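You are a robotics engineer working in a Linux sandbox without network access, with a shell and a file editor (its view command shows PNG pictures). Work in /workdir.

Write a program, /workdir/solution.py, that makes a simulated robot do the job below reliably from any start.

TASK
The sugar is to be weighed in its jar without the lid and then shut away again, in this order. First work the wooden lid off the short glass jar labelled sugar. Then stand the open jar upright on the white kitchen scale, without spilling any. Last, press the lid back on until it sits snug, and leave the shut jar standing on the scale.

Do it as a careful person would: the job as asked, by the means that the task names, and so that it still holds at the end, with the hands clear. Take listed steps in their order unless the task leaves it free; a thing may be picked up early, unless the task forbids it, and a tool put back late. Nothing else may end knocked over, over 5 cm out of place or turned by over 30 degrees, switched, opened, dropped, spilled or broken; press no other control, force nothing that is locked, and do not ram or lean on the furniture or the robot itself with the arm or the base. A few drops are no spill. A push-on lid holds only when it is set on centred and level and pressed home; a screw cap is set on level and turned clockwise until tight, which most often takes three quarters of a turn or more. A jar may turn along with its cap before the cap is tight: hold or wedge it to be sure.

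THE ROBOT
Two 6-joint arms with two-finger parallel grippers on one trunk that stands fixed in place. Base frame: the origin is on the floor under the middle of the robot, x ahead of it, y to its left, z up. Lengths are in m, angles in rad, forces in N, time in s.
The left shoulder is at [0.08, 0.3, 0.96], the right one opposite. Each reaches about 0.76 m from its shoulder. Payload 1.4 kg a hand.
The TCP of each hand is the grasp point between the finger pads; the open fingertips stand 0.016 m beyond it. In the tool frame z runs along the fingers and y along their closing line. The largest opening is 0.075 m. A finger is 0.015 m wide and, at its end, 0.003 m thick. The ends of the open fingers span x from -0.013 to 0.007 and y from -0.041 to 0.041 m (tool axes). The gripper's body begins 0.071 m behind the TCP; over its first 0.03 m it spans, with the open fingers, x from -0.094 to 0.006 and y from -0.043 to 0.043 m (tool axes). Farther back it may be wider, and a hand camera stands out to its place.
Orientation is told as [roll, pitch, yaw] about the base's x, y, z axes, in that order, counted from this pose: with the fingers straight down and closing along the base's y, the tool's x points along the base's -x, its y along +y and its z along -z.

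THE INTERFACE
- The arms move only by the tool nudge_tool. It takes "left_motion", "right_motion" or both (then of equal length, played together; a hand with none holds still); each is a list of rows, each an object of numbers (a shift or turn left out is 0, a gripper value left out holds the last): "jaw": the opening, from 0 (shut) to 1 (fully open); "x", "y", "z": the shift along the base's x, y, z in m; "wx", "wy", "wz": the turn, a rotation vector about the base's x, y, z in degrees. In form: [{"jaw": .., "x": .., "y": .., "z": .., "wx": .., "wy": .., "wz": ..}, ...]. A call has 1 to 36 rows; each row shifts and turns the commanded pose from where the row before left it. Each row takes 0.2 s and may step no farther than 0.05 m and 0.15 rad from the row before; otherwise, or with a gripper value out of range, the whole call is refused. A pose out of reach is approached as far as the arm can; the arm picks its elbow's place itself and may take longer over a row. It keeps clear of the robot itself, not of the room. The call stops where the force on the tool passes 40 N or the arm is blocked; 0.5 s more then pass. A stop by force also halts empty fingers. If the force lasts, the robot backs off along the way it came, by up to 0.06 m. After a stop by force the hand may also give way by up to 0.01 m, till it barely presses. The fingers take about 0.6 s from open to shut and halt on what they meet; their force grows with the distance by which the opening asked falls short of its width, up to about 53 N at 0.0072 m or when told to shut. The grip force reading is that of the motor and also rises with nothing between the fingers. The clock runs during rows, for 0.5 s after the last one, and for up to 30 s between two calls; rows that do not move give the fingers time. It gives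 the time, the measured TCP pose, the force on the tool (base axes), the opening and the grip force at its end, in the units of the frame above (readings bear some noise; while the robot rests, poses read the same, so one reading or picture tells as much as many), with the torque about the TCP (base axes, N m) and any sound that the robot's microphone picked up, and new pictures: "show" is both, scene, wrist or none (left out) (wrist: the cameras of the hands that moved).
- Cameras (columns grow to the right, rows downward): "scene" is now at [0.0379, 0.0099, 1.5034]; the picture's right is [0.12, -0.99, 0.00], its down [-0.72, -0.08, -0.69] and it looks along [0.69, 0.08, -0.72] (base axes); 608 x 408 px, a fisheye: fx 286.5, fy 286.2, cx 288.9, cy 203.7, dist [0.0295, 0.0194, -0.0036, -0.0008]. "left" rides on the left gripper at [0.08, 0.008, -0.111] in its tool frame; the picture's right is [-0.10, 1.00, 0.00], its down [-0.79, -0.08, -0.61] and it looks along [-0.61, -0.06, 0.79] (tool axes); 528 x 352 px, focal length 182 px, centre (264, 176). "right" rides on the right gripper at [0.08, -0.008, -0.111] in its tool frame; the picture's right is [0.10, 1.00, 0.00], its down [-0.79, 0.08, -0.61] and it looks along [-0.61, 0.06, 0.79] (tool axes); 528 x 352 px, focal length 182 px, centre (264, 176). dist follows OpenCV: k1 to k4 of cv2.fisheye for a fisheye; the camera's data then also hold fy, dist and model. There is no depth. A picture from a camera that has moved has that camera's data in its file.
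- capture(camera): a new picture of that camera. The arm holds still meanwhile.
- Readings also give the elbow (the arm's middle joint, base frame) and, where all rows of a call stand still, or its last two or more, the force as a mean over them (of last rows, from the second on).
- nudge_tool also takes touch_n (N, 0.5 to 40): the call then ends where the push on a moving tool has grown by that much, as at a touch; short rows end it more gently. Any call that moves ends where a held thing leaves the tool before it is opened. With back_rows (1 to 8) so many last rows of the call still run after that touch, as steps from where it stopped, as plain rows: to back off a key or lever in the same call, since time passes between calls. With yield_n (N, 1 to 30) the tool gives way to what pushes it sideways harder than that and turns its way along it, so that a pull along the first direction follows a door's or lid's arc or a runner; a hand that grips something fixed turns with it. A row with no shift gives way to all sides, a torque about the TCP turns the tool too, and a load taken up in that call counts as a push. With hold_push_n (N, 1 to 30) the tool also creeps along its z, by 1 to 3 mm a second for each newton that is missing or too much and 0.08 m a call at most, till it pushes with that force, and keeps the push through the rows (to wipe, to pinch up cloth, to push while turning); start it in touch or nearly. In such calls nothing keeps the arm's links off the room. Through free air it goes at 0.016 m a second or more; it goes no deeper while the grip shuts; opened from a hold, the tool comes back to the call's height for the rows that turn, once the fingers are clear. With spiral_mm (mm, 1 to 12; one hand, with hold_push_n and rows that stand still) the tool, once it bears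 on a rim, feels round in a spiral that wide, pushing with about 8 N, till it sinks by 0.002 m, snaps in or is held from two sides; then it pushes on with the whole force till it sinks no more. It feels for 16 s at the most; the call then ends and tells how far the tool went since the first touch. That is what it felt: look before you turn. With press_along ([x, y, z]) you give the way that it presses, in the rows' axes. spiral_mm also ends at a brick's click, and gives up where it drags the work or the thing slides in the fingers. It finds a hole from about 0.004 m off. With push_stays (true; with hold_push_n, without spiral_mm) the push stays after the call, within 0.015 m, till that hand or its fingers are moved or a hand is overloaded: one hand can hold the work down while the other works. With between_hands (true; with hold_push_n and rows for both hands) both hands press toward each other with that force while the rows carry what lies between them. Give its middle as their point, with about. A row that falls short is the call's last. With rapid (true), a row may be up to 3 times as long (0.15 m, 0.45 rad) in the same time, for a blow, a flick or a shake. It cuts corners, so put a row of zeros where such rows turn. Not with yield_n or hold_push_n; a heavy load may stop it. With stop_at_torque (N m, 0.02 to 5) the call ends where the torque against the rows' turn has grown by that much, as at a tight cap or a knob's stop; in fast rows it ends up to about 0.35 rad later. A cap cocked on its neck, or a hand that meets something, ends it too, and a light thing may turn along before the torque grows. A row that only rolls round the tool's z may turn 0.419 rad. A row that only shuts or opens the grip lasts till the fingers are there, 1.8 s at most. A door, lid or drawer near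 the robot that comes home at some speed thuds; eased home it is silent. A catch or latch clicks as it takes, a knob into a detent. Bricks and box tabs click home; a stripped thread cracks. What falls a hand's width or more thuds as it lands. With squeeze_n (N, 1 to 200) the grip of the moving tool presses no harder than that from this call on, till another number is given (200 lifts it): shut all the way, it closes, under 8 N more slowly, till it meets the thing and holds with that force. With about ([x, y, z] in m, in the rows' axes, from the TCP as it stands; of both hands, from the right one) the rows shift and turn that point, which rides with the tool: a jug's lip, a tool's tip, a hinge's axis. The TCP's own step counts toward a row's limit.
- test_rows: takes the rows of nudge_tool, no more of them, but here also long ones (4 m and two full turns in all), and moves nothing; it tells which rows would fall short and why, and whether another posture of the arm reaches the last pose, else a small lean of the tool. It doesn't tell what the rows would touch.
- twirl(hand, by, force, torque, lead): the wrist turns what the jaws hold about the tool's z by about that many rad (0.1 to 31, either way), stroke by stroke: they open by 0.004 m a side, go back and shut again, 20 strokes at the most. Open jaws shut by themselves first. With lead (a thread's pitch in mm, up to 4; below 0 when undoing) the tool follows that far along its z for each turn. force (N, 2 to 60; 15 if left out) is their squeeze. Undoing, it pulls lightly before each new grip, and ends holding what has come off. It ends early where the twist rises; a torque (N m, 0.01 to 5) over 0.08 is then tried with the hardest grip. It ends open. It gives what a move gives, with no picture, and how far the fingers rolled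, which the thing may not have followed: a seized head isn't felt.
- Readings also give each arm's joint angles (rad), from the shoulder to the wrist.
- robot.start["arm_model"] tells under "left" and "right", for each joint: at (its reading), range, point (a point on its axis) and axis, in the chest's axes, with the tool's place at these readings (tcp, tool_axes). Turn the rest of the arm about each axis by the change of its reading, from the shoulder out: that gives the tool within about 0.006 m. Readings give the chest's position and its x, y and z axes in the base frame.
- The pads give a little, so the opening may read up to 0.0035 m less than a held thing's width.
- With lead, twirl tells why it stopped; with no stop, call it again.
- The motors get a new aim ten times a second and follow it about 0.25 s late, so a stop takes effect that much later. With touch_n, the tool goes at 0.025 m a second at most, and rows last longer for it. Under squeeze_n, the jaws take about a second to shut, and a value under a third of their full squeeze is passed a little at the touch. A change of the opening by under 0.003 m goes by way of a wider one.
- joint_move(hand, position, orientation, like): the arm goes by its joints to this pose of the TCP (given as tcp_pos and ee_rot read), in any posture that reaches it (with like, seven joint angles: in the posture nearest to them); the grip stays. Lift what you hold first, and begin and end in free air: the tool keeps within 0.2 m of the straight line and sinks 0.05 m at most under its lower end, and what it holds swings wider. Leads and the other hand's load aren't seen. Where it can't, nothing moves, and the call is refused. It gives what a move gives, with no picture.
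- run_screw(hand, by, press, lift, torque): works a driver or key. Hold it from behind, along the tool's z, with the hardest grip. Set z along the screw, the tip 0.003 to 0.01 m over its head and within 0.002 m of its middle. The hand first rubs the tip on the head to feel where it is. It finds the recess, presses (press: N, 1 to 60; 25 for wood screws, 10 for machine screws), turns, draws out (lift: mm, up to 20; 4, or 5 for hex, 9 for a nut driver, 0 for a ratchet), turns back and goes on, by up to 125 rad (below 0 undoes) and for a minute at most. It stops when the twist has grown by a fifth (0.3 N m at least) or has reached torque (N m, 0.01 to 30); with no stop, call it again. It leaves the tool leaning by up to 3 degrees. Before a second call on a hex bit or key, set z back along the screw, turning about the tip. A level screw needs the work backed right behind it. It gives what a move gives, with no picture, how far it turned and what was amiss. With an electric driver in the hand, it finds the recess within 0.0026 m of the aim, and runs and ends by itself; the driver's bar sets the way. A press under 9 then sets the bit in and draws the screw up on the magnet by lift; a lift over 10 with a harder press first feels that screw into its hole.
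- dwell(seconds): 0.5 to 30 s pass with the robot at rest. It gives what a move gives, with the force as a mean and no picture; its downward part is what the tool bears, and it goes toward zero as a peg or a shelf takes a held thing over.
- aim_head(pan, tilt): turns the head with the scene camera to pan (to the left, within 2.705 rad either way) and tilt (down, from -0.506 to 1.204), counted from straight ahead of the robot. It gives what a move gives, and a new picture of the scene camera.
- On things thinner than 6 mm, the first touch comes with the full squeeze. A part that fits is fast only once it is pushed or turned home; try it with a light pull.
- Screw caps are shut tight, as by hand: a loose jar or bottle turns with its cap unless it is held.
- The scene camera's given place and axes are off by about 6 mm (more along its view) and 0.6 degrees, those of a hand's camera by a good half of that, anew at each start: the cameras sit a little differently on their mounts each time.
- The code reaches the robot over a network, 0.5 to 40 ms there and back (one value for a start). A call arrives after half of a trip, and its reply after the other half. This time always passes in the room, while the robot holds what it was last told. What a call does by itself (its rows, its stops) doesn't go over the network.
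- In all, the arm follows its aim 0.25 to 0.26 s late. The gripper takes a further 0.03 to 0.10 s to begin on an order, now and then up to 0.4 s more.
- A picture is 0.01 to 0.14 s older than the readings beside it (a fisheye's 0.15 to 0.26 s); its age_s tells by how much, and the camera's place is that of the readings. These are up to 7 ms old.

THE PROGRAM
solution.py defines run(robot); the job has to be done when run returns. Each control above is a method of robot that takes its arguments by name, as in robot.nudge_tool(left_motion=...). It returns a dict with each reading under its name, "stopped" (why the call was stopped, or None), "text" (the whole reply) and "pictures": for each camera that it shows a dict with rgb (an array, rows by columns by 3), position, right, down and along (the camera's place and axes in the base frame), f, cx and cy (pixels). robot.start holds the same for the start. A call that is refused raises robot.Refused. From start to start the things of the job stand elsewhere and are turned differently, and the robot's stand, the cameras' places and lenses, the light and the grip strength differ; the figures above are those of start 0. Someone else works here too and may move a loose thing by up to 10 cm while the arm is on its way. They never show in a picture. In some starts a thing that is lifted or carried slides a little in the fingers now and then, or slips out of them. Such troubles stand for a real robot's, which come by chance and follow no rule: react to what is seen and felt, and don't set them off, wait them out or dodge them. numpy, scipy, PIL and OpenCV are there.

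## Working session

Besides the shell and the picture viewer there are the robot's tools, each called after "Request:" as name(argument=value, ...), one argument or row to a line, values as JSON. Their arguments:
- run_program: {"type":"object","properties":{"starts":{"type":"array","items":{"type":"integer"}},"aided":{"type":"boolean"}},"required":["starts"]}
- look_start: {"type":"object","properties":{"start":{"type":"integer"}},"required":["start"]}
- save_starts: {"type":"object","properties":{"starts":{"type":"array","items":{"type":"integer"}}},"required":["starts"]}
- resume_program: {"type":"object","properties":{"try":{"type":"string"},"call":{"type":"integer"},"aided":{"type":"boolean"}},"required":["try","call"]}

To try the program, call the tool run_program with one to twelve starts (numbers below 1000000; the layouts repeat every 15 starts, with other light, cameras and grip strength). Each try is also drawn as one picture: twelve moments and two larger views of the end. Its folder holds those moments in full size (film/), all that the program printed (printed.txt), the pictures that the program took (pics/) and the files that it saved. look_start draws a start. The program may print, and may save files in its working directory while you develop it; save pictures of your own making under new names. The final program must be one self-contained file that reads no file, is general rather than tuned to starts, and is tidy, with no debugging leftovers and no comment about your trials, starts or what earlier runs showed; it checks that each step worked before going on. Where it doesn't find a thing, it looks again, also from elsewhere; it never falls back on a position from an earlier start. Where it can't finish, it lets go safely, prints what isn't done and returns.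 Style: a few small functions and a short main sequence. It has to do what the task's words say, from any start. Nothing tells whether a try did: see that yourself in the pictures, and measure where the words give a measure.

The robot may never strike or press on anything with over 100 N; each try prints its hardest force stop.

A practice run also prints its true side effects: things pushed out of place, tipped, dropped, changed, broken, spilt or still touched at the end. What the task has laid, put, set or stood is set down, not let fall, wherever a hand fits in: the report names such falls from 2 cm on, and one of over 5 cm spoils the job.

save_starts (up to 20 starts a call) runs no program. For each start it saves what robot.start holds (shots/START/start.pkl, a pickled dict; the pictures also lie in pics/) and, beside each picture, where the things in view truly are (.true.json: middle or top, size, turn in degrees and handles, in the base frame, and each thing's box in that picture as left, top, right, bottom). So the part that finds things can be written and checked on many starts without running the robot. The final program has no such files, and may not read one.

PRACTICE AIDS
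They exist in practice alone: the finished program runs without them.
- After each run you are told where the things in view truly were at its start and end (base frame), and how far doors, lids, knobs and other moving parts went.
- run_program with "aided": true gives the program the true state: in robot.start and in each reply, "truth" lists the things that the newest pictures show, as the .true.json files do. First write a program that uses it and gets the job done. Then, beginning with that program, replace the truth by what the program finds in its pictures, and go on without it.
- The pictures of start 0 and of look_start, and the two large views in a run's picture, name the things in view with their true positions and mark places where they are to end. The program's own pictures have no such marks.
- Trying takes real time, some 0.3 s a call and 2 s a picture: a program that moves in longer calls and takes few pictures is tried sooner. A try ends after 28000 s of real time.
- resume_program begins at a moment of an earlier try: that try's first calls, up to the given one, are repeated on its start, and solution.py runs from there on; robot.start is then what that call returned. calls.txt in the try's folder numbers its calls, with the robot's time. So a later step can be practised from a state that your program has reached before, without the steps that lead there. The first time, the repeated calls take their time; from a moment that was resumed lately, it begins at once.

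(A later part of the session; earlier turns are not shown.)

```bash
cd /workdir; cp dev/sol.py solution.py; awk 'length>120{print FILENAME": "FNR": "length}' solution.py; grep -n "truth\|open(\|pickle\|imwrite" solution.py; python -m pyflakes solution.py 2>&1 | head; python -c "import solution"; ls runs | tail -3; cd dev; python t49.py '030*' 2>&1 | tail -30
```

```text
python3.13: No module named pyflakes
030_start51
030_start52
030_start53
start42 edge 43 tilt (2, 107, 'stand_jarheck_hold/look') rocks 1 looks 6 pulses 3 | [ 1 -2 11] t1 -> [ 3 -2 11] t1 ; [0 1 7] t1 -> [0 1 1] t1 | F 14 n_scale/carry/go
start43 edge 40 tilt (3, 96, 'stand_jarheck_hold/look') rocks 1 looks 3 pulses 3 | [0 1 9] t1 -> [1 1 1] t1 | F 18 n_scale/carry/go
start44 edge 39 tilt (4, 41, 'work_lid_carry/reach/go') rocks 1 looks 4 pulses 2 | [ 1 -1  8] t1 -> [1 0 1] t0 | F 12 tre_lid/reach/go
start45 edge 27 tilt (2, 143, 'stand_jarheck_hold/look') rocks 1 looks 3 pulses 2 | [1 1 7] t1 -> [1 1 1] t1 | F 13 n_scale/carry/go
start46 edge 49 tilt (3, 112, 'stand_jarheck_hold/look') rocks 1 looks 3 pulses 3 | [-1 -3 11] t0 -> [ 1 -2  1] t0 | F 16 f/grasp/reach/go
start47 edge 31 tilt (2, 101, 'stand_jarheck_hold/look') rocks 1 looks 7 pulses 3 | [ 2  1 11] t1 -> [ 3  1 11] t1 ; [1 0 9] t1 -> [0 0 2] t1 | F 13 to_edge/carry/go
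start48 edge 39 tilt (2, 107, 'stand_jarheck_hold/look') rocks 1 looks 2 pulses 2 | [1 1 8] t1 -> [0 1 1] t1 | F 11 to_edge/carry/go
start49 edge 39 tilt (2, 107, 'stand_jarheck_hold/look') rocks 1 looks 3 pulses 3 | [ 0 -1  7] t0 -> [0 0 1] t0 | F 13 to_edge/carry/go
start50 edge 47 tilt (2, 106, 'stand_jarheck_hold/look') rocks 1 looks 2 pulses 2 | [0 2 8] t1 -> [1 0 1] t1 | F 12 n_scale/carry/go
start51 edge 35 tilt (2, 115, 'stand_jar/release/relax') rocks 1 looks 3 pulses 3 | [0 0 7] t0 -> [0 0 1] t0 | F 12 to_edge/carry/go
start52 edge 39 tilt (2, 103, 'stand_jarheck_hold/look') rocks 1 looks 3 pulses 2 | [0 1 3] t1 -> [0 0 2] t1 | F 11 e/carry/reach/go
start53 edge 38 tilt (2, 43, 'work_lid_carry/reach/go') rocks 1 looks 2 pulses 2 | [-1  1  7] t2 -> [-2  0  2] t1 | F 11 to_edge/carry/go
```

Request:
run_program(
  starts=[54,55,56,57,58,59,60,61,62,63,64,65],
  aided=false,
)

```text
start 54: the program ran to its end; ended at 192 s after 165 calls; force stops 0; side effects: none; picture: runs/031_start54/film.png
truly, at the start (base frame, m): sugar jar middle [0.571, 0.242, 0.934], turned -156.0 degrees; kitchen scale pan top [0.63, -0.062, 0.898], turned 0.0 degrees; sugar jar lid middle [0.571, 0.242, 0.987], turned -156.0 degrees; kitchen scale tare button middle [0.685, -0.166, 0.899], slid to -0.0 (shut 0.0, open 0.002); kitchen scale middle [0.63, -0.08, 0.889], turned 0.0 degrees; cutlery drawer middle [0.748, 0.385, 0.743], slid to 0.0 (shut 0.0, open 0.4)
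truly, at the end (base frame, m): sugar jar middle [0.623, -0.051, 0.952], turned 169.0 degrees; kitchen scale pan top [0.63, -0.062, 0.898], turned 0.0 degrees; sugar jar lid middle [0.623, -0.051, 1.005], turned 135.0 degrees; kitchen scale tare button middle [0.685, -0.166, 0.899], slid to -0.0 (shut 0.0, open 0.002); kitchen scale middle [0.63, -0.08, 0.889], turned 0.0 degrees
truly, parts that move: kitchen scale tare button slides from 0 (shut) to 2 (open) mm: -0 at the start, -0 to -0 on the way, -0 at the end; cutlery drawer slides from 0 (shut) to 400 (open) mm: 0 at the start, 0 to 0 on the way, 0 at the end; kettle switch turns from 0 (shut) to 14 (open) degrees: 0 at the start, 0 to 0 on the way, 0 at the end; toaster browning dial turns from 0 (shut) to 250 (open) degrees: 100 at the start, 100 to 100 on the way, 100 at the end
Done: the shut jar stands on the scale.

start 55: the program ran to its end; ended at 197 s after 169 calls; force stops 0; side effects: none; picture: runs/031_start55/film.png
truly, at the start (base frame, m): sugar jar middle [0.641, 0.103, 0.934], turned 87.0 degrees; kitchen scale pan top [0.68, -0.062, 0.898], turned 0.0 degrees; sugar jar lid middle [0.641, 0.103, 0.987], turned 87.0 degrees; kitchen scale middle [0.68, -0.08, 0.889], turned 0.0 degrees; kitchen scale tare button middle [0.735, -0.166, 0.899], slid to -0.0 (shut 0.0, open 0.002); cutlery drawer middle [0.798, 0.385, 0.743], slid to 0.0 (shut 0.0, open 0.4)
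truly, at the end (base frame, m): sugar jar middle [0.672, -0.053, 0.952], turned 66.0 degrees; kitchen scale pan top [0.68, -0.062, 0.898], turned 0.0 degrees; sugar jar lid middle [0.672, -0.053, 1.005], turned 30.0 degrees; kitchen scale tare button middle [0.735, -0.166, 0.899], slid to -0.0 (shut 0.0, open 0.002); kitchen scale middle [0.68, -0.08, 0.889], turned 0.0 degrees
truly, parts that move: kitchen scale tare button slides from 0 (shut) to 2 (open) mm: -0 at the start, -0 to -0 on the way, -0 at the end; cutlery drawer slides from 0 (shut) to 400 (open) mm: 0 at the start, 0 to 0 on the way, 0 at the end; kettle switch turns from 0 (shut) to 14 (open) degrees: 0 at the start, 0 to 0 on the way, 0 at the end; toaster browning dial turns from 0 (shut) to 250 (open) degrees: 100 at the start, 100 to 100 on the way, 100 at the end
Done: the shut jar stands on the scale.

start 56: the program ran to its end; ended at 173 s after 150 calls; force stops 0; side effects: none; picture: runs/031_start56/film.png
truly, at the start (base frame, m): sugar jar middle [0.676, 0.093, 0.934], turned -146.0 degrees; kitchen scale pan top [0.68, -0.062, 0.898], turned 0.0 degrees; kitchen scale middle [0.68, -0.08, 0.889], turned 0.0 degrees; sugar jar lid middle [0.676, 0.093, 0.987], turned -146.0 degrees; kitchen scale tare button middle [0.735, -0.166, 0.899], slid to -0.0 (shut 0.0, open 0.002); cutlery drawer middle [0.798, 0.385, 0.743], slid to 0.0 (shut 0.0, open 0.4)
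truly, at the end (base frame, m): sugar jar middle [0.675, -0.055, 0.952], turned -164.0 degrees; kitchen scale pan top [0.68, -0.062, 0.898], turned 0.0 degrees; sugar jar lid middle [0.675, -0.055, 1.005], turned 161.0 degrees; kitchen scale tare button middle [0.735, -0.166, 0.899], slid to -0.0 (shut 0.0, open 0.002); kitchen scale middle [0.68, -0.08, 0.889], turned 0.0 degrees
truly, parts that move: kitchen scale tare button slides from 0 (shut) to 2 (open) mm: -0 at the start, -0 to -0 on the way, -0 at the end; cutlery drawer slides from 0 (shut) to 400 (open) mm: 0 at the start, 0 to 0 on the way, 0 at the end; kettle switch turns from 0 (shut) to 14 (open) degrees: 0 at the start, 0 to 0 on the way, 0 at the end; toaster browning dial turns from 0 (shut) to 250 (open) degrees: 100 at the start, 100 to 100 on the way, 100 at the end
Done: the shut jar stands on the scale.

start 57: the program ran to its end; ended at 172 s after 145 calls; force stops 0; side effects: none; picture: runs/031_start57/film.png
truly, at the start (base frame, m): sugar jar middle [0.646, 0.136, 0.934], turned -42.0 degrees; kitchen scale pan top [0.63, -0.112, 0.898], turned 0.0 degrees; kitchen scale middle [0.63, -0.13, 0.889], turned 0.0 degrees; sugar jar lid middle [0.646, 0.136, 0.987], turned -42.0 degrees; cutlery drawer middle [0.748, 0.335, 0.743], slid to 0.0 (shut 0.0, open 0.4)
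truly, at the end (base frame, m): sugar jar middle [0.621, -0.105, 0.952], turned -64.0 degrees; kitchen scale pan top [0.63, -0.112, 0.898], turned 0.0 degrees; sugar jar lid middle [0.621, -0.105, 1.005], turned -100.0 degrees; kitchen scale tare button middle [0.685, -0.216, 0.899], slid to -0.0 (shut 0.0, open 0.002); kitchen scale middle [0.63, -0.13, 0.889], turned 0.0 degrees
truly, parts that move: cutlery drawer slides from 0 (shut) to 400 (open) mm: 0 at the start, 0 to 0 on the way, 0 at the end; kitchen scale tare button slides from 0 (shut) to 2 (open) mm: -0 at the start, -0 to -0 on the way, -0 at the end; kettle switch turns from 0 (shut) to 14 (open) degrees: 0 at the start, 0 to 0 on the way, 0 at the end; toaster browning dial turns from 0 (shut) to 250 (open) degrees: 100 at the start, 100 to 100 on the way, 100 at the end
Done: the shut jar stands on the scale.

start 58: the program ran to its end; ended at 183 s after 153 calls; force stops 0; side effects: none; picture: runs/031_start58/film.png
truly, at the start (base frame, m): sugar jar middle [0.682, 0.036, 0.934], turned -1.0 degrees; kitchen scale pan top [0.68, -0.112, 0.898], turned 0.0 degrees; kitchen scale middle [0.68, -0.13, 0.889], turned 0.0 degrees; kitchen scale tare button middle [0.735, -0.216, 0.899], slid to -0.0 (shut 0.0, open 0.002); sugar jar lid middle [0.682, 0.036, 0.987], turned -1.0 degrees; cutlery drawer middle [0.798, 0.335, 0.743], slid to 0.0 (shut 0.0, open 0.4)
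truly, at the end (base frame, m): sugar jar middle [0.67, -0.107, 0.952], turned -22.0 degrees; kitchen scale pan top [0.68, -0.112, 0.898], turned 0.0 degrees; sugar jar lid middle [0.67, -0.107, 1.005], turned -57.0 degrees; kitchen scale middle [0.68, -0.13, 0.889], turned 0.0 degrees
truly, parts that move: kitchen scale tare button slides from 0 (shut) to 2 (open) mm: -0 at the start, -0 to -0 on the way, -0 at the end; cutlery drawer slides from 0 (shut) to 400 (open) mm: 0 at the start, 0 to 0 on the way, 0 at the end; kettle switch turns from 0 (shut) to 14 (open) degrees: 0 at the start, 0 to 0 on the way, 0 at the end; toaster browning dial turns from 0 (shut) to 250 (open) degrees: 100 at the start, 100 to 100 on the way, 100 at the end
Done: the shut jar stands on the scale.

start 59: the program ran to its end; ended at 205 s after 177 calls; force stops 0; side effects: none; picture: runs/031_start59/film.png
truly, at the start (base frame, m): sugar jar middle [0.579, 0.1, 0.934], turned -19.0 degrees; kitchen scale pan top [0.63, -0.062, 0.898], turned 0.0 degrees; sugar jar lid middle [0.579, 0.1, 0.987], turned -19.0 degrees; kitchen scale tare button middle [0.685, -0.166, 0.899], slid to -0.0 (shut 0.0, open 0.002); kitchen scale middle [0.63, -0.08, 0.889], turned 0.0 degrees; cutlery drawer middle [0.748, 0.385, 0.743], slid to 0.0 (shut 0.0, open 0.4)
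truly, at the end (base frame, m): sugar jar middle [0.621, -0.053, 0.952], turned -36.0 degrees; kitchen scale pan top [0.63, -0.062, 0.898], turned 0.0 degrees; sugar jar lid middle [0.621, -0.053, 1.005], turned -80.0 degrees; kitchen scale tare button middle [0.685, -0.166, 0.899], slid to -0.0 (shut 0.0, open 0.002); kitchen scale middle [0.63, -0.08, 0.889], turned 0.0 degrees
truly, parts that move: kitchen scale tare button slides from 0 (shut) to 2 (open) mm: -0 at the start, -0 to -0 on the way, -0 at the end; cutlery drawer slides from 0 (shut) to 400 (open) mm: 0 at the start, 0 to 0 on the way, 0 at the end; toaster browning dial turns from 0 (shut) to 250 (open) degrees: 100 at the start, 100 to 100 on the way, 100 at the end
press_lid_on: the lid does not sink over the neck
Done: the shut jar stands on the scale.

start 60: the program ran to its end; ended at 161 s after 135 calls; force stops 0; side effects: none; picture: runs/031_start60/film.png
truly, at the start (base frame, m): sugar jar middle [0.513, -0.002, 0.934], turned 5.0 degrees; kitchen scale pan top [0.58, -0.162, 0.898], turned 0.0 degrees; kitchen scale middle [0.58, -0.18, 0.889], turned 0.0 degrees; cutlery drawer middle [0.698, 0.285, 0.743], slid to 0.0 (shut 0.0, open 0.4); sugar jar lid middle [0.513, -0.002, 0.987], turned 5.0 degrees; left food cupboard door middle [0.513, -0.214, 0.475], turned to 0.0 degrees (shut 0.0, open 95.0); slice of bread middle [0.834, -0.35, 0.893]; side plate middle [0.835, -0.35, 0.89], turned -90.0 degrees; teaspoon middle [0.805, 0.405, 0.887], turned -18.0 degrees
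truly, at the end (base frame, m): sugar jar middle [0.566, -0.152, 0.952], turned -2.0 degrees; kitchen scale pan top [0.58, -0.162, 0.898], turned 0.0 degrees; sugar jar lid middle [0.566, -0.152, 1.005], turned -37.0 degrees; kitchen scale middle [0.58, -0.18, 0.889], turned 0.0 degrees; kitchen scale tare button middle [0.635, -0.266, 0.899], slid to -0.0 (shut 0.0, open 0.002)
truly, parts that move: cutlery drawer slides from 0 (shut) to 400 (open) mm: 0 at the start, 0 to 0 on the way, 0 at the end; left food cupboard door turns from 0 (shut) to 95 (open) degrees: 0 at the start, 0 to 0 on the way, 0 at the end; kettle switch turns from 0 (shut) to 14 (open) degrees: 0 at the start, 0 to 0 on the way, 0 at the end; toaster browning dial turns from 0 (shut) to 250 (open) degrees: 100 at the start, 100 to 100 on the way, 100 at the end; kitchen scale tare button slides from 0 (shut) to 2 (open) mm: -0 at the start, -0 to -0 on the way, -0 at the end
Done: the shut jar stands on the scale.

start 61: the program ran to its end; ended at 203 s after 171 calls; force stops 0; side effects: none; picture: runs/031_start61/film.png
truly, at the start (base frame, m): sugar jar middle [0.672, 0.193, 0.934], turned 143.0 degrees; kitchen scale pan top [0.68, -0.112, 0.898], turned 0.0 degrees; sugar jar lid middle [0.672, 0.193, 0.987], turned 143.0 degrees; kitchen scale middle [0.68, -0.13, 0.889], turned 0.0 degrees; kitchen scale tare button middle [0.735, -0.216, 0.899], slid to -0.0 (shut 0.0, open 0.002); cutlery drawer middle [0.798, 0.335, 0.743], slid to 0.0 (shut 0.0, open 0.4)
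truly, at the end (base frame, m): sugar jar middle [0.675, -0.107, 0.952], turned 115.0 degrees; kitchen scale pan top [0.68, -0.112, 0.898], turned 0.0 degrees; sugar jar lid middle [0.675, -0.107, 1.005], turned 78.0 degrees; kitchen scale middle [0.68, -0.13, 0.889], turned 0.0 degrees; kitchen scale tare button middle [0.735, -0.216, 0.899], slid to -0.0 (shut 0.0, open 0.002)
truly, parts that move: kitchen scale tare button slides from 0 (shut) to 2 (open) mm: -0 at the start, -0 to -0 on the way, -0 at the end; cutlery drawer slides from 0 (shut) to 400 (open) mm: 0 at the start, 0 to 0 on the way, 0 at the end; kettle switch turns from 0 (shut) to 14 (open) degrees: 0 at the start, 0 to 0 on the way, 0 at the end; toaster browning dial turns from 0 (shut) to 250 (open) degrees: 100 at the start, 100 to 100 on the way, 100 at the end
Done: the shut jar stands on the scale.

start 62: the program ran to its end; ended at 185 s after 163 calls; force stops 0; side effects: none; picture: runs/031_start62/film.png
truly, at the start (base frame, m): sugar jar middle [0.67, 0.072, 0.934], turned -42.0 degrees; kitchen scale pan top [0.63, -0.112, 0.898], turned 0.0 degrees; kitchen scale middle [0.63, -0.13, 0.889], turned 0.0 degrees; sugar jar lid middle [0.67, 0.072, 0.987], turned -42.0 degrees; cutlery drawer middle [0.748, 0.335, 0.743], slid to 0.0 (shut 0.0, open 0.4)
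truly, at the end (base frame, m): sugar jar middle [0.618, -0.103, 0.952], turned -58.0 degrees; kitchen scale pan top [0.63, -0.112, 0.898], turned 0.0 degrees; sugar jar lid middle [0.618, -0.103, 1.005], turned -100.0 degrees; kitchen scale tare button middle [0.685, -0.216, 0.899], slid to -0.0 (shut 0.0, open 0.002); kitchen scale middle [0.63, -0.13, 0.889], turned 0.0 degrees
truly, parts that move: cutlery drawer slides from 0 (shut) to 400 (open) mm: 0 at the start, 0 to 0 on the way, 0 at the end; kitchen scale tare button slides from 0 (shut) to 2 (open) mm: -0 at the start, -0 to -0 on the way, -0 at the end; kettle switch turns from 0 (shut) to 14 (open) degrees: 0 at the start, 0 to 0 on the way, 0 at the end; toaster browning dial turns from 0 (shut) to 250 (open) degrees: 100 at the start, 100 to 100 on the way, 100 at the end
Done: the shut jar stands on the scale.

start 63: the program ran to its end; ended at 176 s after 150 calls; force stops 0; side effects: none; picture: runs/031_start63/film.png
truly, at the start (base frame, m): sugar jar middle [0.584, 0.248, 0.934], turned 156.0 degrees; kitchen scale pan top [0.63, -0.062, 0.898], turned 0.0 degrees; sugar jar lid middle [0.584, 0.248, 0.987], turned 156.0 degrees; kitchen scale tare button middle [0.685, -0.166, 0.899], slid to -0.0 (shut 0.0, open 0.002); kitchen scale middle [0.63, -0.08, 0.889], turned 0.0 degrees; cutlery drawer middle [0.748, 0.385, 0.743], slid to 0.0 (shut 0.0, open 0.4)
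truly, at the end (base frame, m): sugar jar middle [0.615, -0.058, 0.952], turned 120.0 degrees; kitchen scale pan top [0.63, -0.062, 0.898], turned 0.0 degrees; sugar jar lid middle [0.615, -0.058, 1.005], turned 85.0 degrees; kitchen scale tare button middle [0.685, -0.166, 0.899], slid to -0.0 (shut 0.0, open 0.002); kitchen scale middle [0.63, -0.08, 0.889], turned 0.0 degrees
truly, parts that move: kitchen scale tare button slides from 0 (shut) to 2 (open) mm: -0 at the start, -0 to -0 on the way, -0 at the end; cutlery drawer slides from 0 (shut) to 400 (open) mm: 0 at the start, 0 to 0 on the way, 0 at the end; toaster browning dial turns from 0 (shut) to 250 (open) degrees: 100 at the start, 100 to 100 on the way, 100 at the end
Done: the shut jar stands on the scale.

start 64: the program ran to its end; ended at 186 s after 160 calls; force stops 0; side effects: none; picture: runs/031_start64/film.png
truly, at the start (base frame, m): sugar jar middle [0.673, 0.11, 0.934], turned -143.0 degrees; kitchen scale pan top [0.63, -0.062, 0.898], turned 0.0 degrees; kitchen scale tare button middle [0.685, -0.166, 0.899], slid to -0.0 (shut 0.0, open 0.002); kitchen scale middle [0.63, -0.08, 0.889], turned 0.0 degrees; sugar jar lid middle [0.673, 0.11, 0.987], turned -143.0 degrees; cutlery drawer middle [0.748, 0.385, 0.743], slid to 0.0 (shut 0.0, open 0.4)
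truly, at the end (base frame, m): sugar jar middle [0.619, -0.052, 0.952], turned -170.0 degrees; kitchen scale pan top [0.63, -0.062, 0.898], turned 0.0 degrees; sugar jar lid middle [0.619, -0.052, 1.005], turned 155.0 degrees; kitchen scale tare button middle [0.685, -0.166, 0.899], slid to -0.0 (shut 0.0, open 0.002); kitchen scale middle [0.63, -0.08, 0.889], turned 0.0 degrees
truly, parts that move: kitchen scale tare button slides from 0 (shut) to 2 (open) mm: -0 at the start, -0 to -0 on the way, -0 at the end; cutlery drawer slides from 0 (shut) to 400 (open) mm: 0 at the start, 0 to 0 on the way, 0 at the end; kettle switch turns from 0 (shut) to 14 (open) degrees: 0 at the start, 0 to 0 on the way, 0 at the end; toaster browning dial turns from 0 (shut) to 250 (open) degrees: 100 at the start, 100 to 100 on the way, 100 at the end
Done: the shut jar stands on the scale.

start 65: the program ran to its end; ended at 189 s after 165 calls; force stops 0; side effects: none; picture: runs/031_start65/film.png
truly, at the start (base frame, m): sugar jar middle [0.619, 0.2, 0.934], turned 13.0 degrees; kitchen scale pan top [0.63, -0.112, 0.898], turned 0.0 degrees; sugar jar lid middle [0.619, 0.2, 0.987], turned 13.0 degrees; kitchen scale middle [0.63, -0.13, 0.889], turned 0.0 degrees; kitchen scale tare button middle [0.685, -0.216, 0.899], slid to -0.0 (shut 0.0, open 0.002); cutlery drawer middle [0.748, 0.335, 0.743], slid to 0.0 (shut 0.0, open 0.4)
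truly, at the end (base frame, m): sugar jar middle [0.618, -0.103, 0.952], turned -23.0 degrees; kitchen scale pan top [0.63, -0.112, 0.898], turned 0.0 degrees; sugar jar lid middle [0.618, -0.103, 1.005], turned -60.0 degrees; kitchen scale middle [0.63, -0.13, 0.889], turned 0.0 degrees; kitchen scale tare button middle [0.685, -0.216, 0.899], slid to -0.0 (shut 0.0, open 0.002)
truly, parts that move: kitchen scale tare button slides from 0 (shut) to 2 (open) mm: -0 at the start, -0 to -0 on the way, -0 at the end; cutlery drawer slides from 0 (shut) to 400 (open) mm: 0 at the start, 0 to 0 on the way, 0 at the end; toaster browning dial turns from 0 (shut) to 250 (open) degrees: 100 at the start, 100 to 100 on the way, 100 at the end
Done: the shut jar stands on the scale.
```

View /workdir/runs/031_start59/film.png

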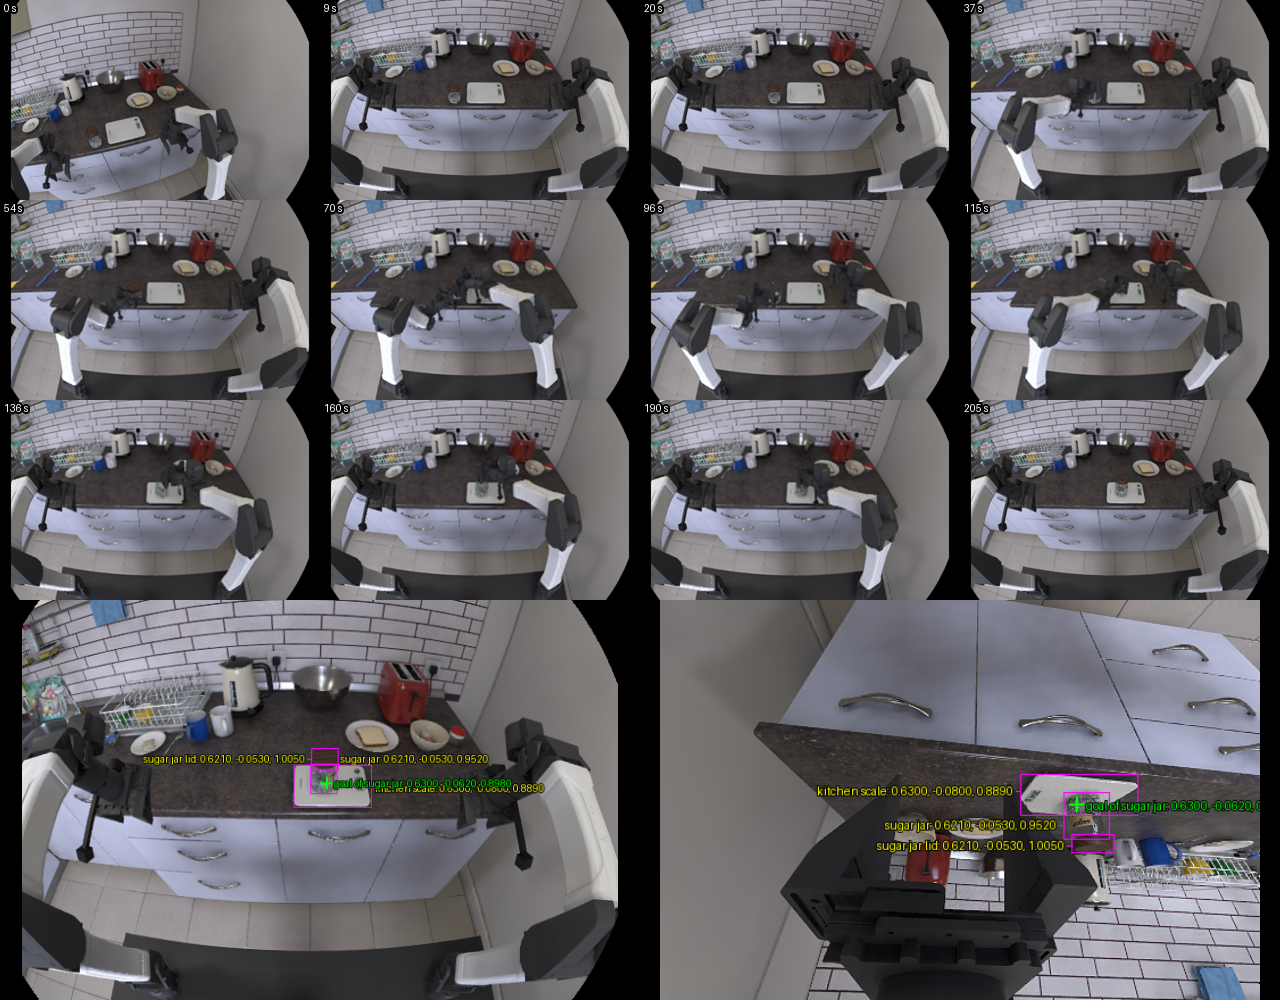

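View /workdir/runs/031_start60/film.png

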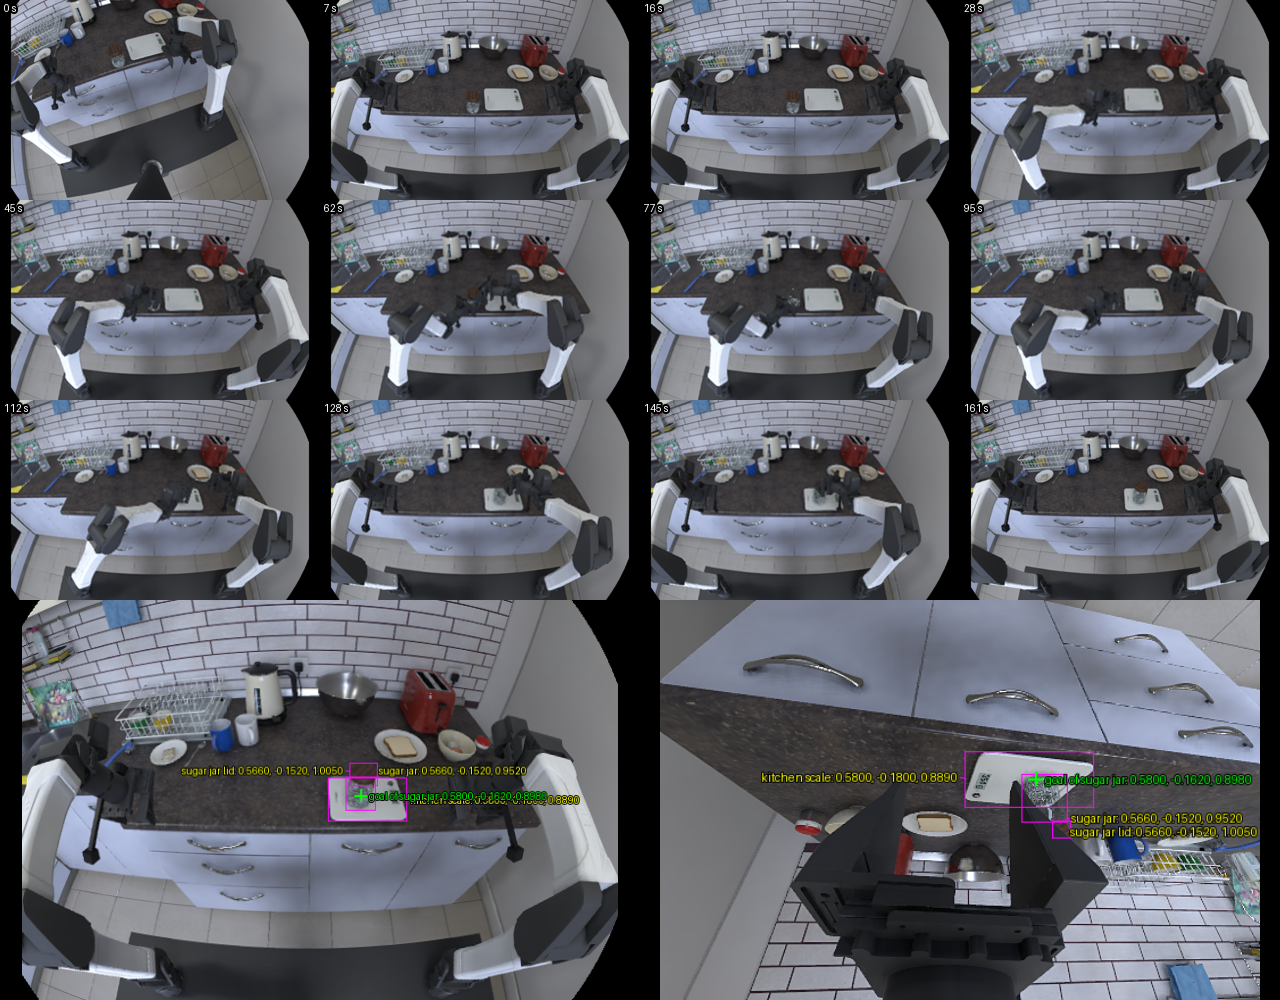

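```bash
cd /workdir; ls runs/031_start59 runs/031_start59/film; head -30 runs/031_start59/calls.txt; for s in runs/031_start*; do echo $s $(grep -c -i "pop" $s/calls.txt) $(grep -c -i "snap" $s/calls.txt) $(grep -c -i "thud" $s/calls.txt); done
```

```text
runs/031_start59:
calls.txt
film
film.png
pics
printed.txt
solution.py

runs/031_start59/film:
00_0s.png
01_9s.png
02_20s.png
03_37s.png
04_54s.png
05_70s.png
06_96s.png
07_115s.png
08_136s.png
09_160s.png
10_190s.png
11_205s.png
1 0.8 s nudge_tool
2 2.9 s nudge_tool
3 3.6 s nudge_tool
4 5.7 s nudge_tool
5 7.0 s aim_head
6 8.9 s aim_head
7 11.8 s nudge_tool
8 12.5 s nudge_tool
9 14.2 s nudge_tool
10 15.0 s nudge_tool
11 16.1 s nudge_tool
12 18.4 s nudge_tool
13 19.4 s aim_head
14 20.5 s aim_head
15 22.7 s nudge_tool
16 23.4 s nudge_tool
17 24.9 s nudge_tool
18 25.6 s nudge_tool
19 27.2 s nudge_tool
20 27.9 s nudge_tool
21 29.1 s nudge_tool
22 29.9 s nudge_tool
23 30.6 s nudge_tool
24 31.6 s nudge_tool
25 32.3 s nudge_tool
26 33.0 s nudge_tool
27 34.4 s nudge_tool
28 36.1 s nudge_tool
29 36.8 s nudge_tool
30 37.6 s nudge_tool
runs/031_start54 0 0 0
runs/031_start55 0 0 0
runs/031_start56 0 0 0
runs/031_start57 0 0 0
runs/031_start58 0 0 0
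runs/031_start59 0 0 0
runs/031_start60 0 0 0
runs/031_start61 0 0 0
runs/031_start62 0 0 0
runs/031_start63 0 0 0
runs/031_start64 0 0 0
runs/031_start65 0 0 0
```

Request:
run_program(
  starts=[66,67,68,69,70,71,72,73,74,75,76,77],
  aided=false,
)

```text
start 66: the program ran to its end; ended at 181 s after 155 calls; force stops 0; side effects: none; picture: runs/032_start66/film.png
truly, at the start (base frame, m): sugar jar middle [0.687, 0.116, 0.934], turned -26.0 degrees; kitchen scale pan top [0.58, -0.112, 0.898], turned 0.0 degrees; kitchen scale middle [0.58, -0.13, 0.889], turned 0.0 degrees; cutlery drawer middle [0.698, 0.335, 0.743], slid to 0.0 (shut 0.0, open 0.4); sugar jar lid middle [0.687, 0.116, 0.987], turned -26.0 degrees; slice of bread middle [0.834, -0.3, 0.893]; side plate middle [0.835, -0.3, 0.89], turned -90.0 degrees; left food cupboard door middle [0.513, -0.164, 0.475], turned to 0.0 degrees (shut 0.0, open 95.0); egg middle [0.791, -0.513, 0.908], turned 162.0 degrees
truly, at the end (base frame, m): sugar jar middle [0.572, -0.105, 0.952], turned -51.0 degrees; kitchen scale pan top [0.58, -0.112, 0.898], turned 0.0 degrees; sugar jar lid middle [0.572, -0.105, 1.005], turned -84.0 degrees; kitchen scale tare button middle [0.635, -0.216, 0.899], slid to -0.0 (shut 0.0, open 0.002); kitchen scale middle [0.58, -0.13, 0.889], turned 0.0 degrees
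truly, parts that move: cutlery drawer slides from 0 (shut) to 400 (open) mm: 0 at the start, 0 to 0 on the way, 0 at the end; left food cupboard door turns from 0 (shut) to 95 (open) degrees: 0 at the start, 0 to 0 on the way, 0 at the end; kitchen scale tare button slides from 0 (shut) to 2 (open) mm: -0 at the start, -0 to -0 on the way, -0 at the end; kettle switch turns from 0 (shut) to 14 (open) degrees: 0 at the start, 0 to 0 on the way, 0 at the end; kettle lid turns from 0 (shut) to 82 (open) degrees: -0 at the start, -0 to -0 on the way, -0 at the end; toaster browning dial turns from 0 (shut) to 250 (open) degrees: 100 at the start, 100 to 100 on the way, 100 at the end
Done: the shut jar stands on the scale.

start 67: the program ran to its end; ended at 168 s after 143 calls; force stops 0; side effects: none; picture: runs/032_start67/film.png
truly, at the start (base frame, m): sugar jar middle [0.581, 0.047, 0.934], turned 81.0 degrees; kitchen scale pan top [0.63, -0.112, 0.898], turned 0.0 degrees; kitchen scale middle [0.63, -0.13, 0.889], turned 0.0 degrees; sugar jar lid middle [0.581, 0.047, 0.987], turned 81.0 degrees; cutlery drawer middle [0.748, 0.335, 0.743], slid to 0.0 (shut 0.0, open 0.4)
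truly, at the end (base frame, m): sugar jar middle [0.622, -0.105, 0.952], turned 66.0 degrees; kitchen scale pan top [0.63, -0.112, 0.898], turned 0.0 degrees; sugar jar lid middle [0.622, -0.105, 1.005], turned 30.0 degrees; kitchen scale tare button middle [0.685, -0.216, 0.899], slid to -0.0 (shut 0.0, open 0.002); kitchen scale middle [0.63, -0.13, 0.889], turned 0.0 degrees
truly, parts that move: cutlery drawer slides from 0 (shut) to 400 (open) mm: 0 at the start, 0 to 0 on the way, 0 at the end; kettle switch turns from 0 (shut) to 14 (open) degrees: 0 at the start, 0 to 0 on the way, 0 at the end; toaster browning dial turns from 0 (shut) to 250 (open) degrees: 100 at the start, 100 to 100 on the way, 100 at the end; kitchen scale tare button slides from 0 (shut) to 2 (open) mm: -0 at the start, -0 to -0 on the way, -0 at the end
Done: the shut jar stands on the scale.

start 68: the program ran to its end; ended at 234 s after 194 calls; force stops 0; side effects: none; picture: runs/032_start68/film.png
truly, at the start (base frame, m): sugar jar middle [0.641, 0.111, 0.934], turned 35.0 degrees; kitchen scale pan top [0.58, -0.062, 0.898], turned 0.0 degrees; kitchen scale tare button middle [0.635, -0.166, 0.899], slid to -0.0 (shut 0.0, open 0.002); kitchen scale middle [0.58, -0.08, 0.889], turned 0.0 degrees; sugar jar lid middle [0.641, 0.111, 0.987], turned 35.0 degrees; cutlery drawer middle [0.698, 0.385, 0.743], slid to 0.0 (shut 0.0, open 0.4); egg middle [0.791, -0.463, 0.908], turned 162.0 degrees; slice of bread middle [0.834, -0.25, 0.893]; side plate middle [0.835, -0.25, 0.89], turned -90.0 degrees; cereal bowl middle [0.81, -0.46, 0.914], turned -90.0 degrees
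truly, at the end (base frame, m): sugar jar middle [0.57, -0.058, 0.952], turned 15.0 degrees; kitchen scale pan top [0.58, -0.062, 0.898], turned 0.0 degrees; sugar jar lid middle [0.57, -0.058, 1.005], turned -39.0 degrees; kitchen scale tare button middle [0.635, -0.166, 0.899], slid to -0.0 (shut 0.0, open 0.002); kitchen scale middle [0.58, -0.08, 0.889], turned 0.0 degrees
truly, parts that move: kitchen scale tare button slides from 0 (shut) to 2 (open) mm: -0 at the start, -0 to -0 on the way, -0 at the end; cutlery drawer slides from 0 (shut) to 400 (open) mm: 0 at the start, 0 to 0 on the way, 0 at the end; kettle switch turns from 0 (shut) to 14 (open) degrees: 0 at the start, 0 to 0 on the way, 0 at the end; toaster browning dial turns from 0 (shut) to 250 (open) degrees: 100 at the start, 100 to 100 on the way, 100 at the end
stand_jar_on_scale: stopped in row 1 (left hand): the held thing left the tool; the commanded pose is now the measured one
stand_jar_on_scale: stopped in row 3 (left hand): the held thing left the tool; the commanded pose is now the measured one
Done: the shut jar stands on the scale.

start 69: the program ran to its end; ended at 181 s after 157 calls; force stops 0; side effects: none; picture: runs/032_start69/film.png
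truly, at the start (base frame, m): sugar jar middle [0.571, 0.242, 0.934], turned -156.0 degrees; kitchen scale pan top [0.63, -0.062, 0.898], turned 0.0 degrees; sugar jar lid middle [0.571, 0.242, 0.987], turned -156.0 degrees; kitchen scale tare button middle [0.685, -0.166, 0.899], slid to -0.0 (shut 0.0, open 0.002); kitchen scale middle [0.63, -0.08, 0.889], turned 0.0 degrees; cutlery drawer middle [0.748, 0.385, 0.743], slid to 0.0 (shut 0.0, open 0.4)
truly, at the end (base frame, m): sugar jar middle [0.624, -0.052, 0.952], turned 175.0 degrees; kitchen scale pan top [0.63, -0.062, 0.898], turned 0.0 degrees; sugar jar lid middle [0.624, -0.052, 1.005], turned 140.0 degrees; kitchen scale tare button middle [0.685, -0.166, 0.899], slid to -0.0 (shut 0.0, open 0.002); kitchen scale middle [0.63, -0.08, 0.889], turned 0.0 degrees
truly, parts that move: kitchen scale tare button slides from 0 (shut) to 2 (open) mm: -0 at the start, -0 to -0 on the way, -0 at the end; cutlery drawer slides from 0 (shut) to 400 (open) mm: 0 at the start, 0 to 0 on the way, 0 at the end; toaster browning dial turns from 0 (shut) to 250 (open) degrees: 100 at the start, 100 to 100 on the way, 100 at the end
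Done: the shut jar stands on the scale.

start 70: the program ran to its end; ended at 188 s after 165 calls; force stops 0; side effects: none; picture: runs/032_start70/film.png
truly, at the start (base frame, m): sugar jar middle [0.641, 0.103, 0.934], turned 87.0 degrees; kitchen scale pan top [0.68, -0.062, 0.898], turned 0.0 degrees; sugar jar lid middle [0.641, 0.103, 0.987], turned 87.0 degrees; kitchen scale middle [0.68, -0.08, 0.889], turned 0.0 degrees; kitchen scale tare button middle [0.735, -0.166, 0.899], slid to -0.0 (shut 0.0, open 0.002); cutlery drawer middle [0.798, 0.385, 0.743], slid to 0.0 (shut 0.0, open 0.4)
truly, at the end (base frame, m): sugar jar middle [0.674, -0.055, 0.952], turned 66.0 degrees; kitchen scale pan top [0.68, -0.062, 0.898], turned 0.0 degrees; sugar jar lid middle [0.674, -0.055, 1.005], turned 31.0 degrees; kitchen scale tare button middle [0.735, -0.166, 0.899], slid to -0.0 (shut 0.0, open 0.002); kitchen scale middle [0.68, -0.08, 0.889], turned 0.0 degrees
truly, parts that move: kitchen scale tare button slides from 0 (shut) to 2 (open) mm: -0 at the start, -0 to -0 on the way, -0 at the end; cutlery drawer slides from 0 (shut) to 400 (open) mm: 0 at the start, 0 to 0 on the way, 0 at the end; kettle switch turns from 0 (shut) to 14 (open) degrees: 0 at the start, 0 to 0 on the way, 0 at the end; toaster browning dial turns from 0 (shut) to 250 (open) degrees: 100 at the start, 100 to 100 on the way, 100 at the end
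Done: the shut jar stands on the scale.

start 71: the program ran to its end; ended at 207 s after 185 calls; force stops 0; side effects: none; picture: runs/032_start71/film.png
truly, at the start (base frame, m): sugar jar middle [0.676, 0.093, 0.934], turned -146.0 degrees; kitchen scale pan top [0.68, -0.062, 0.898], turned 0.0 degrees; kitchen scale middle [0.68, -0.08, 0.889], turned 0.0 degrees; sugar jar lid middle [0.676, 0.093, 0.987], turned -146.0 degrees; kitchen scale tare button middle [0.735, -0.166, 0.899], slid to -0.0 (shut 0.0, open 0.002); cutlery drawer middle [0.798, 0.385, 0.743], slid to 0.0 (shut 0.0, open 0.4)
truly, at the end (base frame, m): sugar jar middle [0.676, -0.057, 0.952], turned -164.0 degrees; kitchen scale pan top [0.68, -0.062, 0.898], turned 0.0 degrees; sugar jar lid middle [0.676, -0.057, 1.005], turned 149.0 degrees; kitchen scale tare button middle [0.735, -0.166, 0.899], slid to -0.0 (shut 0.0, open 0.002); kitchen scale middle [0.68, -0.08, 0.889], turned 0.0 degrees
truly, parts that move: kitchen scale tare button slides from 0 (shut) to 2 (open) mm: -0 at the start, -0 to -0 on the way, -0 at the end; cutlery drawer slides from 0 (shut) to 400 (open) mm: 0 at the start, 0 to 0 on the way, 0 at the end; kettle switch turns from 0 (shut) to 14 (open) degrees: 0 at the start, 0 to 0 on the way, 0 at the end; toaster browning dial turns from 0 (shut) to 250 (open) degrees: 100 at the start, 100 to 100 on the way, 100 at the end
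press_lid_on: the lid does not sink over the neck
Done: the shut jar stands on the scale.

start 72: the program ran to its end; ended at 171 s after 146 calls; force stops 0; side effects: none; picture: runs/032_start72/film.png
truly, at the start (base frame, m): sugar jar middle [0.646, 0.136, 0.934], turned -42.0 degrees; kitchen scale pan top [0.63, -0.112, 0.898], turned 0.0 degrees; kitchen scale middle [0.63, -0.13, 0.889], turned 0.0 degrees; sugar jar lid middle [0.646, 0.136, 0.987], turned -42.0 degrees; cutlery drawer middle [0.748, 0.335, 0.743], slid to 0.0 (shut 0.0, open 0.4)
truly, at the end (base frame, m): sugar jar middle [0.621, -0.104, 0.952], turned -65.0 degrees; kitchen scale pan top [0.63, -0.112, 0.898], turned 0.0 degrees; sugar jar lid middle [0.621, -0.104, 1.005], turned -100.0 degrees; kitchen scale tare button middle [0.685, -0.216, 0.899], slid to -0.0 (shut 0.0, open 0.002); kitchen scale middle [0.63, -0.13, 0.889], turned 0.0 degrees
truly, parts that move: cutlery drawer slides from 0 (shut) to 400 (open) mm: 0 at the start, 0 to 0 on the way, 0 at the end; kitchen scale tare button slides from 0 (shut) to 2 (open) mm: -0 at the start, -0 to -0 on the way, -0 at the end; kettle switch turns from 0 (shut) to 14 (open) degrees: 0 at the start, 0 to 0 on the way, 0 at the end; toaster browning dial turns from 0 (shut) to 250 (open) degrees: 100 at the start, 100 to 100 on the way, 100 at the end
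Done: the shut jar stands on the scale.

start 73: the program ran to its end; ended at 219 s after 194 calls; force stops 0; side effects: none; picture: runs/032_start73/film.png
truly, at the start (base frame, m): sugar jar middle [0.682, 0.036, 0.934], turned -1.0 degrees; kitchen scale pan top [0.68, -0.112, 0.898], turned 0.0 degrees; kitchen scale middle [0.68, -0.13, 0.889], turned 0.0 degrees; kitchen scale tare button middle [0.735, -0.216, 0.899], slid to -0.0 (shut 0.0, open 0.002); sugar jar lid middle [0.682, 0.036, 0.987], turned -1.0 degrees; cutlery drawer middle [0.798, 0.335, 0.743], slid to 0.0 (shut 0.0, open 0.4)
truly, at the end (base frame, m): sugar jar middle [0.669, -0.103, 0.952], turned -39.0 degrees; kitchen scale pan top [0.68, -0.112, 0.898], turned 0.0 degrees; sugar jar lid middle [0.669, -0.103, 1.005], turned -70.0 degrees; kitchen scale middle [0.68, -0.13, 0.889], turned 0.0 degrees; kitchen scale tare button middle [0.735, -0.216, 0.899], slid to -0.0 (shut 0.0, open 0.002)
truly, parts that move: kitchen scale tare button slides from 0 (shut) to 2 (open) mm: -0 at the start, -0 to -0 on the way, -0 at the end; cutlery drawer slides from 0 (shut) to 400 (open) mm: 0 at the start, 0 to 0 on the way, 0 at the end; kettle switch turns from 0 (shut) to 14 (open) degrees: 0 at the start, 0 to 0 on the way, 0 at the end; toaster browning dial turns from 0 (shut) to 250 (open) degrees: 100 at the start, 100 to 100 on the way, 100 at the end
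work_lid_off: the jar has slipped
Done: the shut jar stands on the scale.

start 74: the program ran to its end; ended at 219 s after 195 calls; force stops 0; side effects: none; picture: runs/032_start74/film.png
truly, at the start (base frame, m): sugar jar middle [0.579, 0.1, 0.934], turned -19.0 degrees; kitchen scale pan top [0.63, -0.062, 0.898], turned 0.0 degrees; sugar jar lid middle [0.579, 0.1, 0.987], turned -19.0 degrees; kitchen scale tare button middle [0.685, -0.166, 0.899], slid to -0.0 (shut 0.0, open 0.002); kitchen scale middle [0.63, -0.08, 0.889], turned 0.0 degrees; cutlery drawer middle [0.748, 0.385, 0.743], slid to 0.0 (shut 0.0, open 0.4)
truly, at the end (base frame, m): sugar jar middle [0.622, -0.056, 0.952], turned -36.0 degrees; kitchen scale pan top [0.63, -0.062, 0.898], turned 0.0 degrees; sugar jar lid middle [0.622, -0.056, 1.005], turned -81.0 degrees; kitchen scale tare button middle [0.685, -0.166, 0.899], slid to -0.0 (shut 0.0, open 0.002); kitchen scale middle [0.63, -0.08, 0.889], turned 0.0 degrees
truly, parts that move: kitchen scale tare button slides from 0 (shut) to 2 (open) mm: -0 at the start, -0 to -0 on the way, -0 at the end; cutlery drawer slides from 0 (shut) to 400 (open) mm: 0 at the start, 0 to 0 on the way, 0 at the end; kettle switch turns from 0 (shut) to 14 (open) degrees: 0 at the start, 0 to 0 on the way, 0 at the end; toaster browning dial turns from 0 (shut) to 250 (open) degrees: 100 at the start, 100 to 100 on the way, 100 at the end
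press_lid_on: the lid does not sink over the neck
Done: the shut jar stands on the scale.

start 75: the program ran to its end; ended at 185 s after 159 calls; force stops 0; side effects: none; picture: runs/032_start75/film.png
truly, at the start (base frame, m): sugar jar middle [0.513, -0.002, 0.934], turned 5.0 degrees; kitchen scale pan top [0.58, -0.162, 0.898], turned 0.0 degrees; kitchen scale middle [0.58, -0.18, 0.889], turned 0.0 degrees; cutlery drawer middle [0.698, 0.285, 0.743], slid to 0.0 (shut 0.0, open 0.4); sugar jar lid middle [0.513, -0.002, 0.987], turned 5.0 degrees; left food cupboard door middle [0.513, -0.214, 0.475], turned to 0.0 degrees (shut 0.0, open 95.0); slice of bread middle [0.834, -0.35, 0.893]; side plate middle [0.835, -0.35, 0.89], turned -90.0 degrees; teaspoon middle [0.805, 0.405, 0.887], turned -18.0 degrees
truly, at the end (base frame, m): sugar jar middle [0.569, -0.158, 0.952], turned -1.0 degrees; kitchen scale pan top [0.58, -0.162, 0.898], turned 0.0 degrees; sugar jar lid middle [0.569, -0.158, 1.005], turned -37.0 degrees; kitchen scale middle [0.58, -0.18, 0.889], turned 0.0 degrees; kitchen scale tare button middle [0.635, -0.266, 0.899], slid to -0.0 (shut 0.0, open 0.002)
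truly, parts that move: cutlery drawer slides from 0 (shut) to 400 (open) mm: 0 at the start, 0 to 0 on the way, 0 at the end; left food cupboard door turns from 0 (shut) to 95 (open) degrees: 0 at the start, 0 to 0 on the way, 0 at the end; kettle switch turns from 0 (shut) to 14 (open) degrees: 0 at the start, 0 to 0 on the way, 0 at the end; toaster browning dial turns from 0 (shut) to 250 (open) degrees: 100 at the start, 100 to 100 on the way, 100 at the end; kitchen scale tare button slides from 0 (shut) to 2 (open) mm: -0 at the start, -0 to -0 on the way, -0 at the end
Done: the shut jar stands on the scale.

start 76: the program ran to its end; ended at 192 s after 171 calls; force stops 0; side effects: none; picture: runs/032_start76/film.png
truly, at the start (base frame, m): sugar jar middle [0.672, 0.193, 0.934], turned 143.0 degrees; kitchen scale pan top [0.68, -0.112, 0.898], turned 0.0 degrees; sugar jar lid middle [0.672, 0.193, 0.987], turned 143.0 degrees; kitchen scale middle [0.68, -0.13, 0.889], turned 0.0 degrees; cutlery drawer middle [0.798, 0.335, 0.743], slid to 0.0 (shut 0.0, open 0.4)
truly, at the end (base frame, m): sugar jar middle [0.673, -0.109, 0.952], turned 114.0 degrees; kitchen scale pan top [0.68, -0.112, 0.898], turned 0.0 degrees; sugar jar lid middle [0.673, -0.109, 1.005], turned 80.0 degrees; kitchen scale middle [0.68, -0.13, 0.889], turned 0.0 degrees; kitchen scale tare button middle [0.735, -0.216, 0.899], slid to -0.0 (shut 0.0, open 0.002)
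truly, parts that move: cutlery drawer slides from 0 (shut) to 400 (open) mm: 0 at the start, 0 to 0 on the way, 0 at the end; kitchen scale tare button slides from 0 (shut) to 2 (open) mm: -0 at the start, -0 to -0 on the way, -0 at the end; kettle switch turns from 0 (shut) to 14 (open) degrees: 0 at the start, 0 to 0 on the way, 0 at the end; toaster browning dial turns from 0 (shut) to 250 (open) degrees: 100 at the start, 100 to 100 on the way, 100 at the end
Done: the shut jar stands on the scale.

start 77: the program ran to its end; ended at 176 s after 156 calls; force stops 0; side effects: none; picture: runs/032_start77/film.png
truly, at the start (base frame, m): sugar jar middle [0.67, 0.072, 0.934], turned -42.0 degrees; kitchen scale pan top [0.63, -0.112, 0.898], turned 0.0 degrees; kitchen scale middle [0.63, -0.13, 0.889], turned 0.0 degrees; sugar jar lid middle [0.67, 0.072, 0.987], turned -42.0 degrees; cutlery drawer middle [0.748, 0.335, 0.743], slid to 0.0 (shut 0.0, open 0.4)
truly, at the end (base frame, m): sugar jar middle [0.618, -0.102, 0.952], turned -61.0 degrees; kitchen scale pan top [0.63, -0.112, 0.898], turned 0.0 degrees; sugar jar lid middle [0.618, -0.102, 1.005], turned -96.0 degrees; kitchen scale tare button middle [0.685, -0.216, 0.899], slid to -0.0 (shut 0.0, open 0.002); kitchen scale middle [0.63, -0.13, 0.889], turned 0.0 degrees
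truly, parts that move: cutlery drawer slides from 0 (shut) to 400 (open) mm: 0 at the start, 0 to 0 on the way, 0 at the end; kitchen scale tare button slides from 0 (shut) to 2 (open) mm: -0 at the start, -0 to -0 on the way, -0 at the end; kettle switch turns from 0 (shut) to 14 (open) degrees: 0 at the start, 0 to 0 on the way, 0 at the end; toaster browning dial turns from 0 (shut) to 250 (open) degrees: 100 at the start, 100 to 100 on the way, 100 at the end
Done: the shut jar stands on the scale.
```

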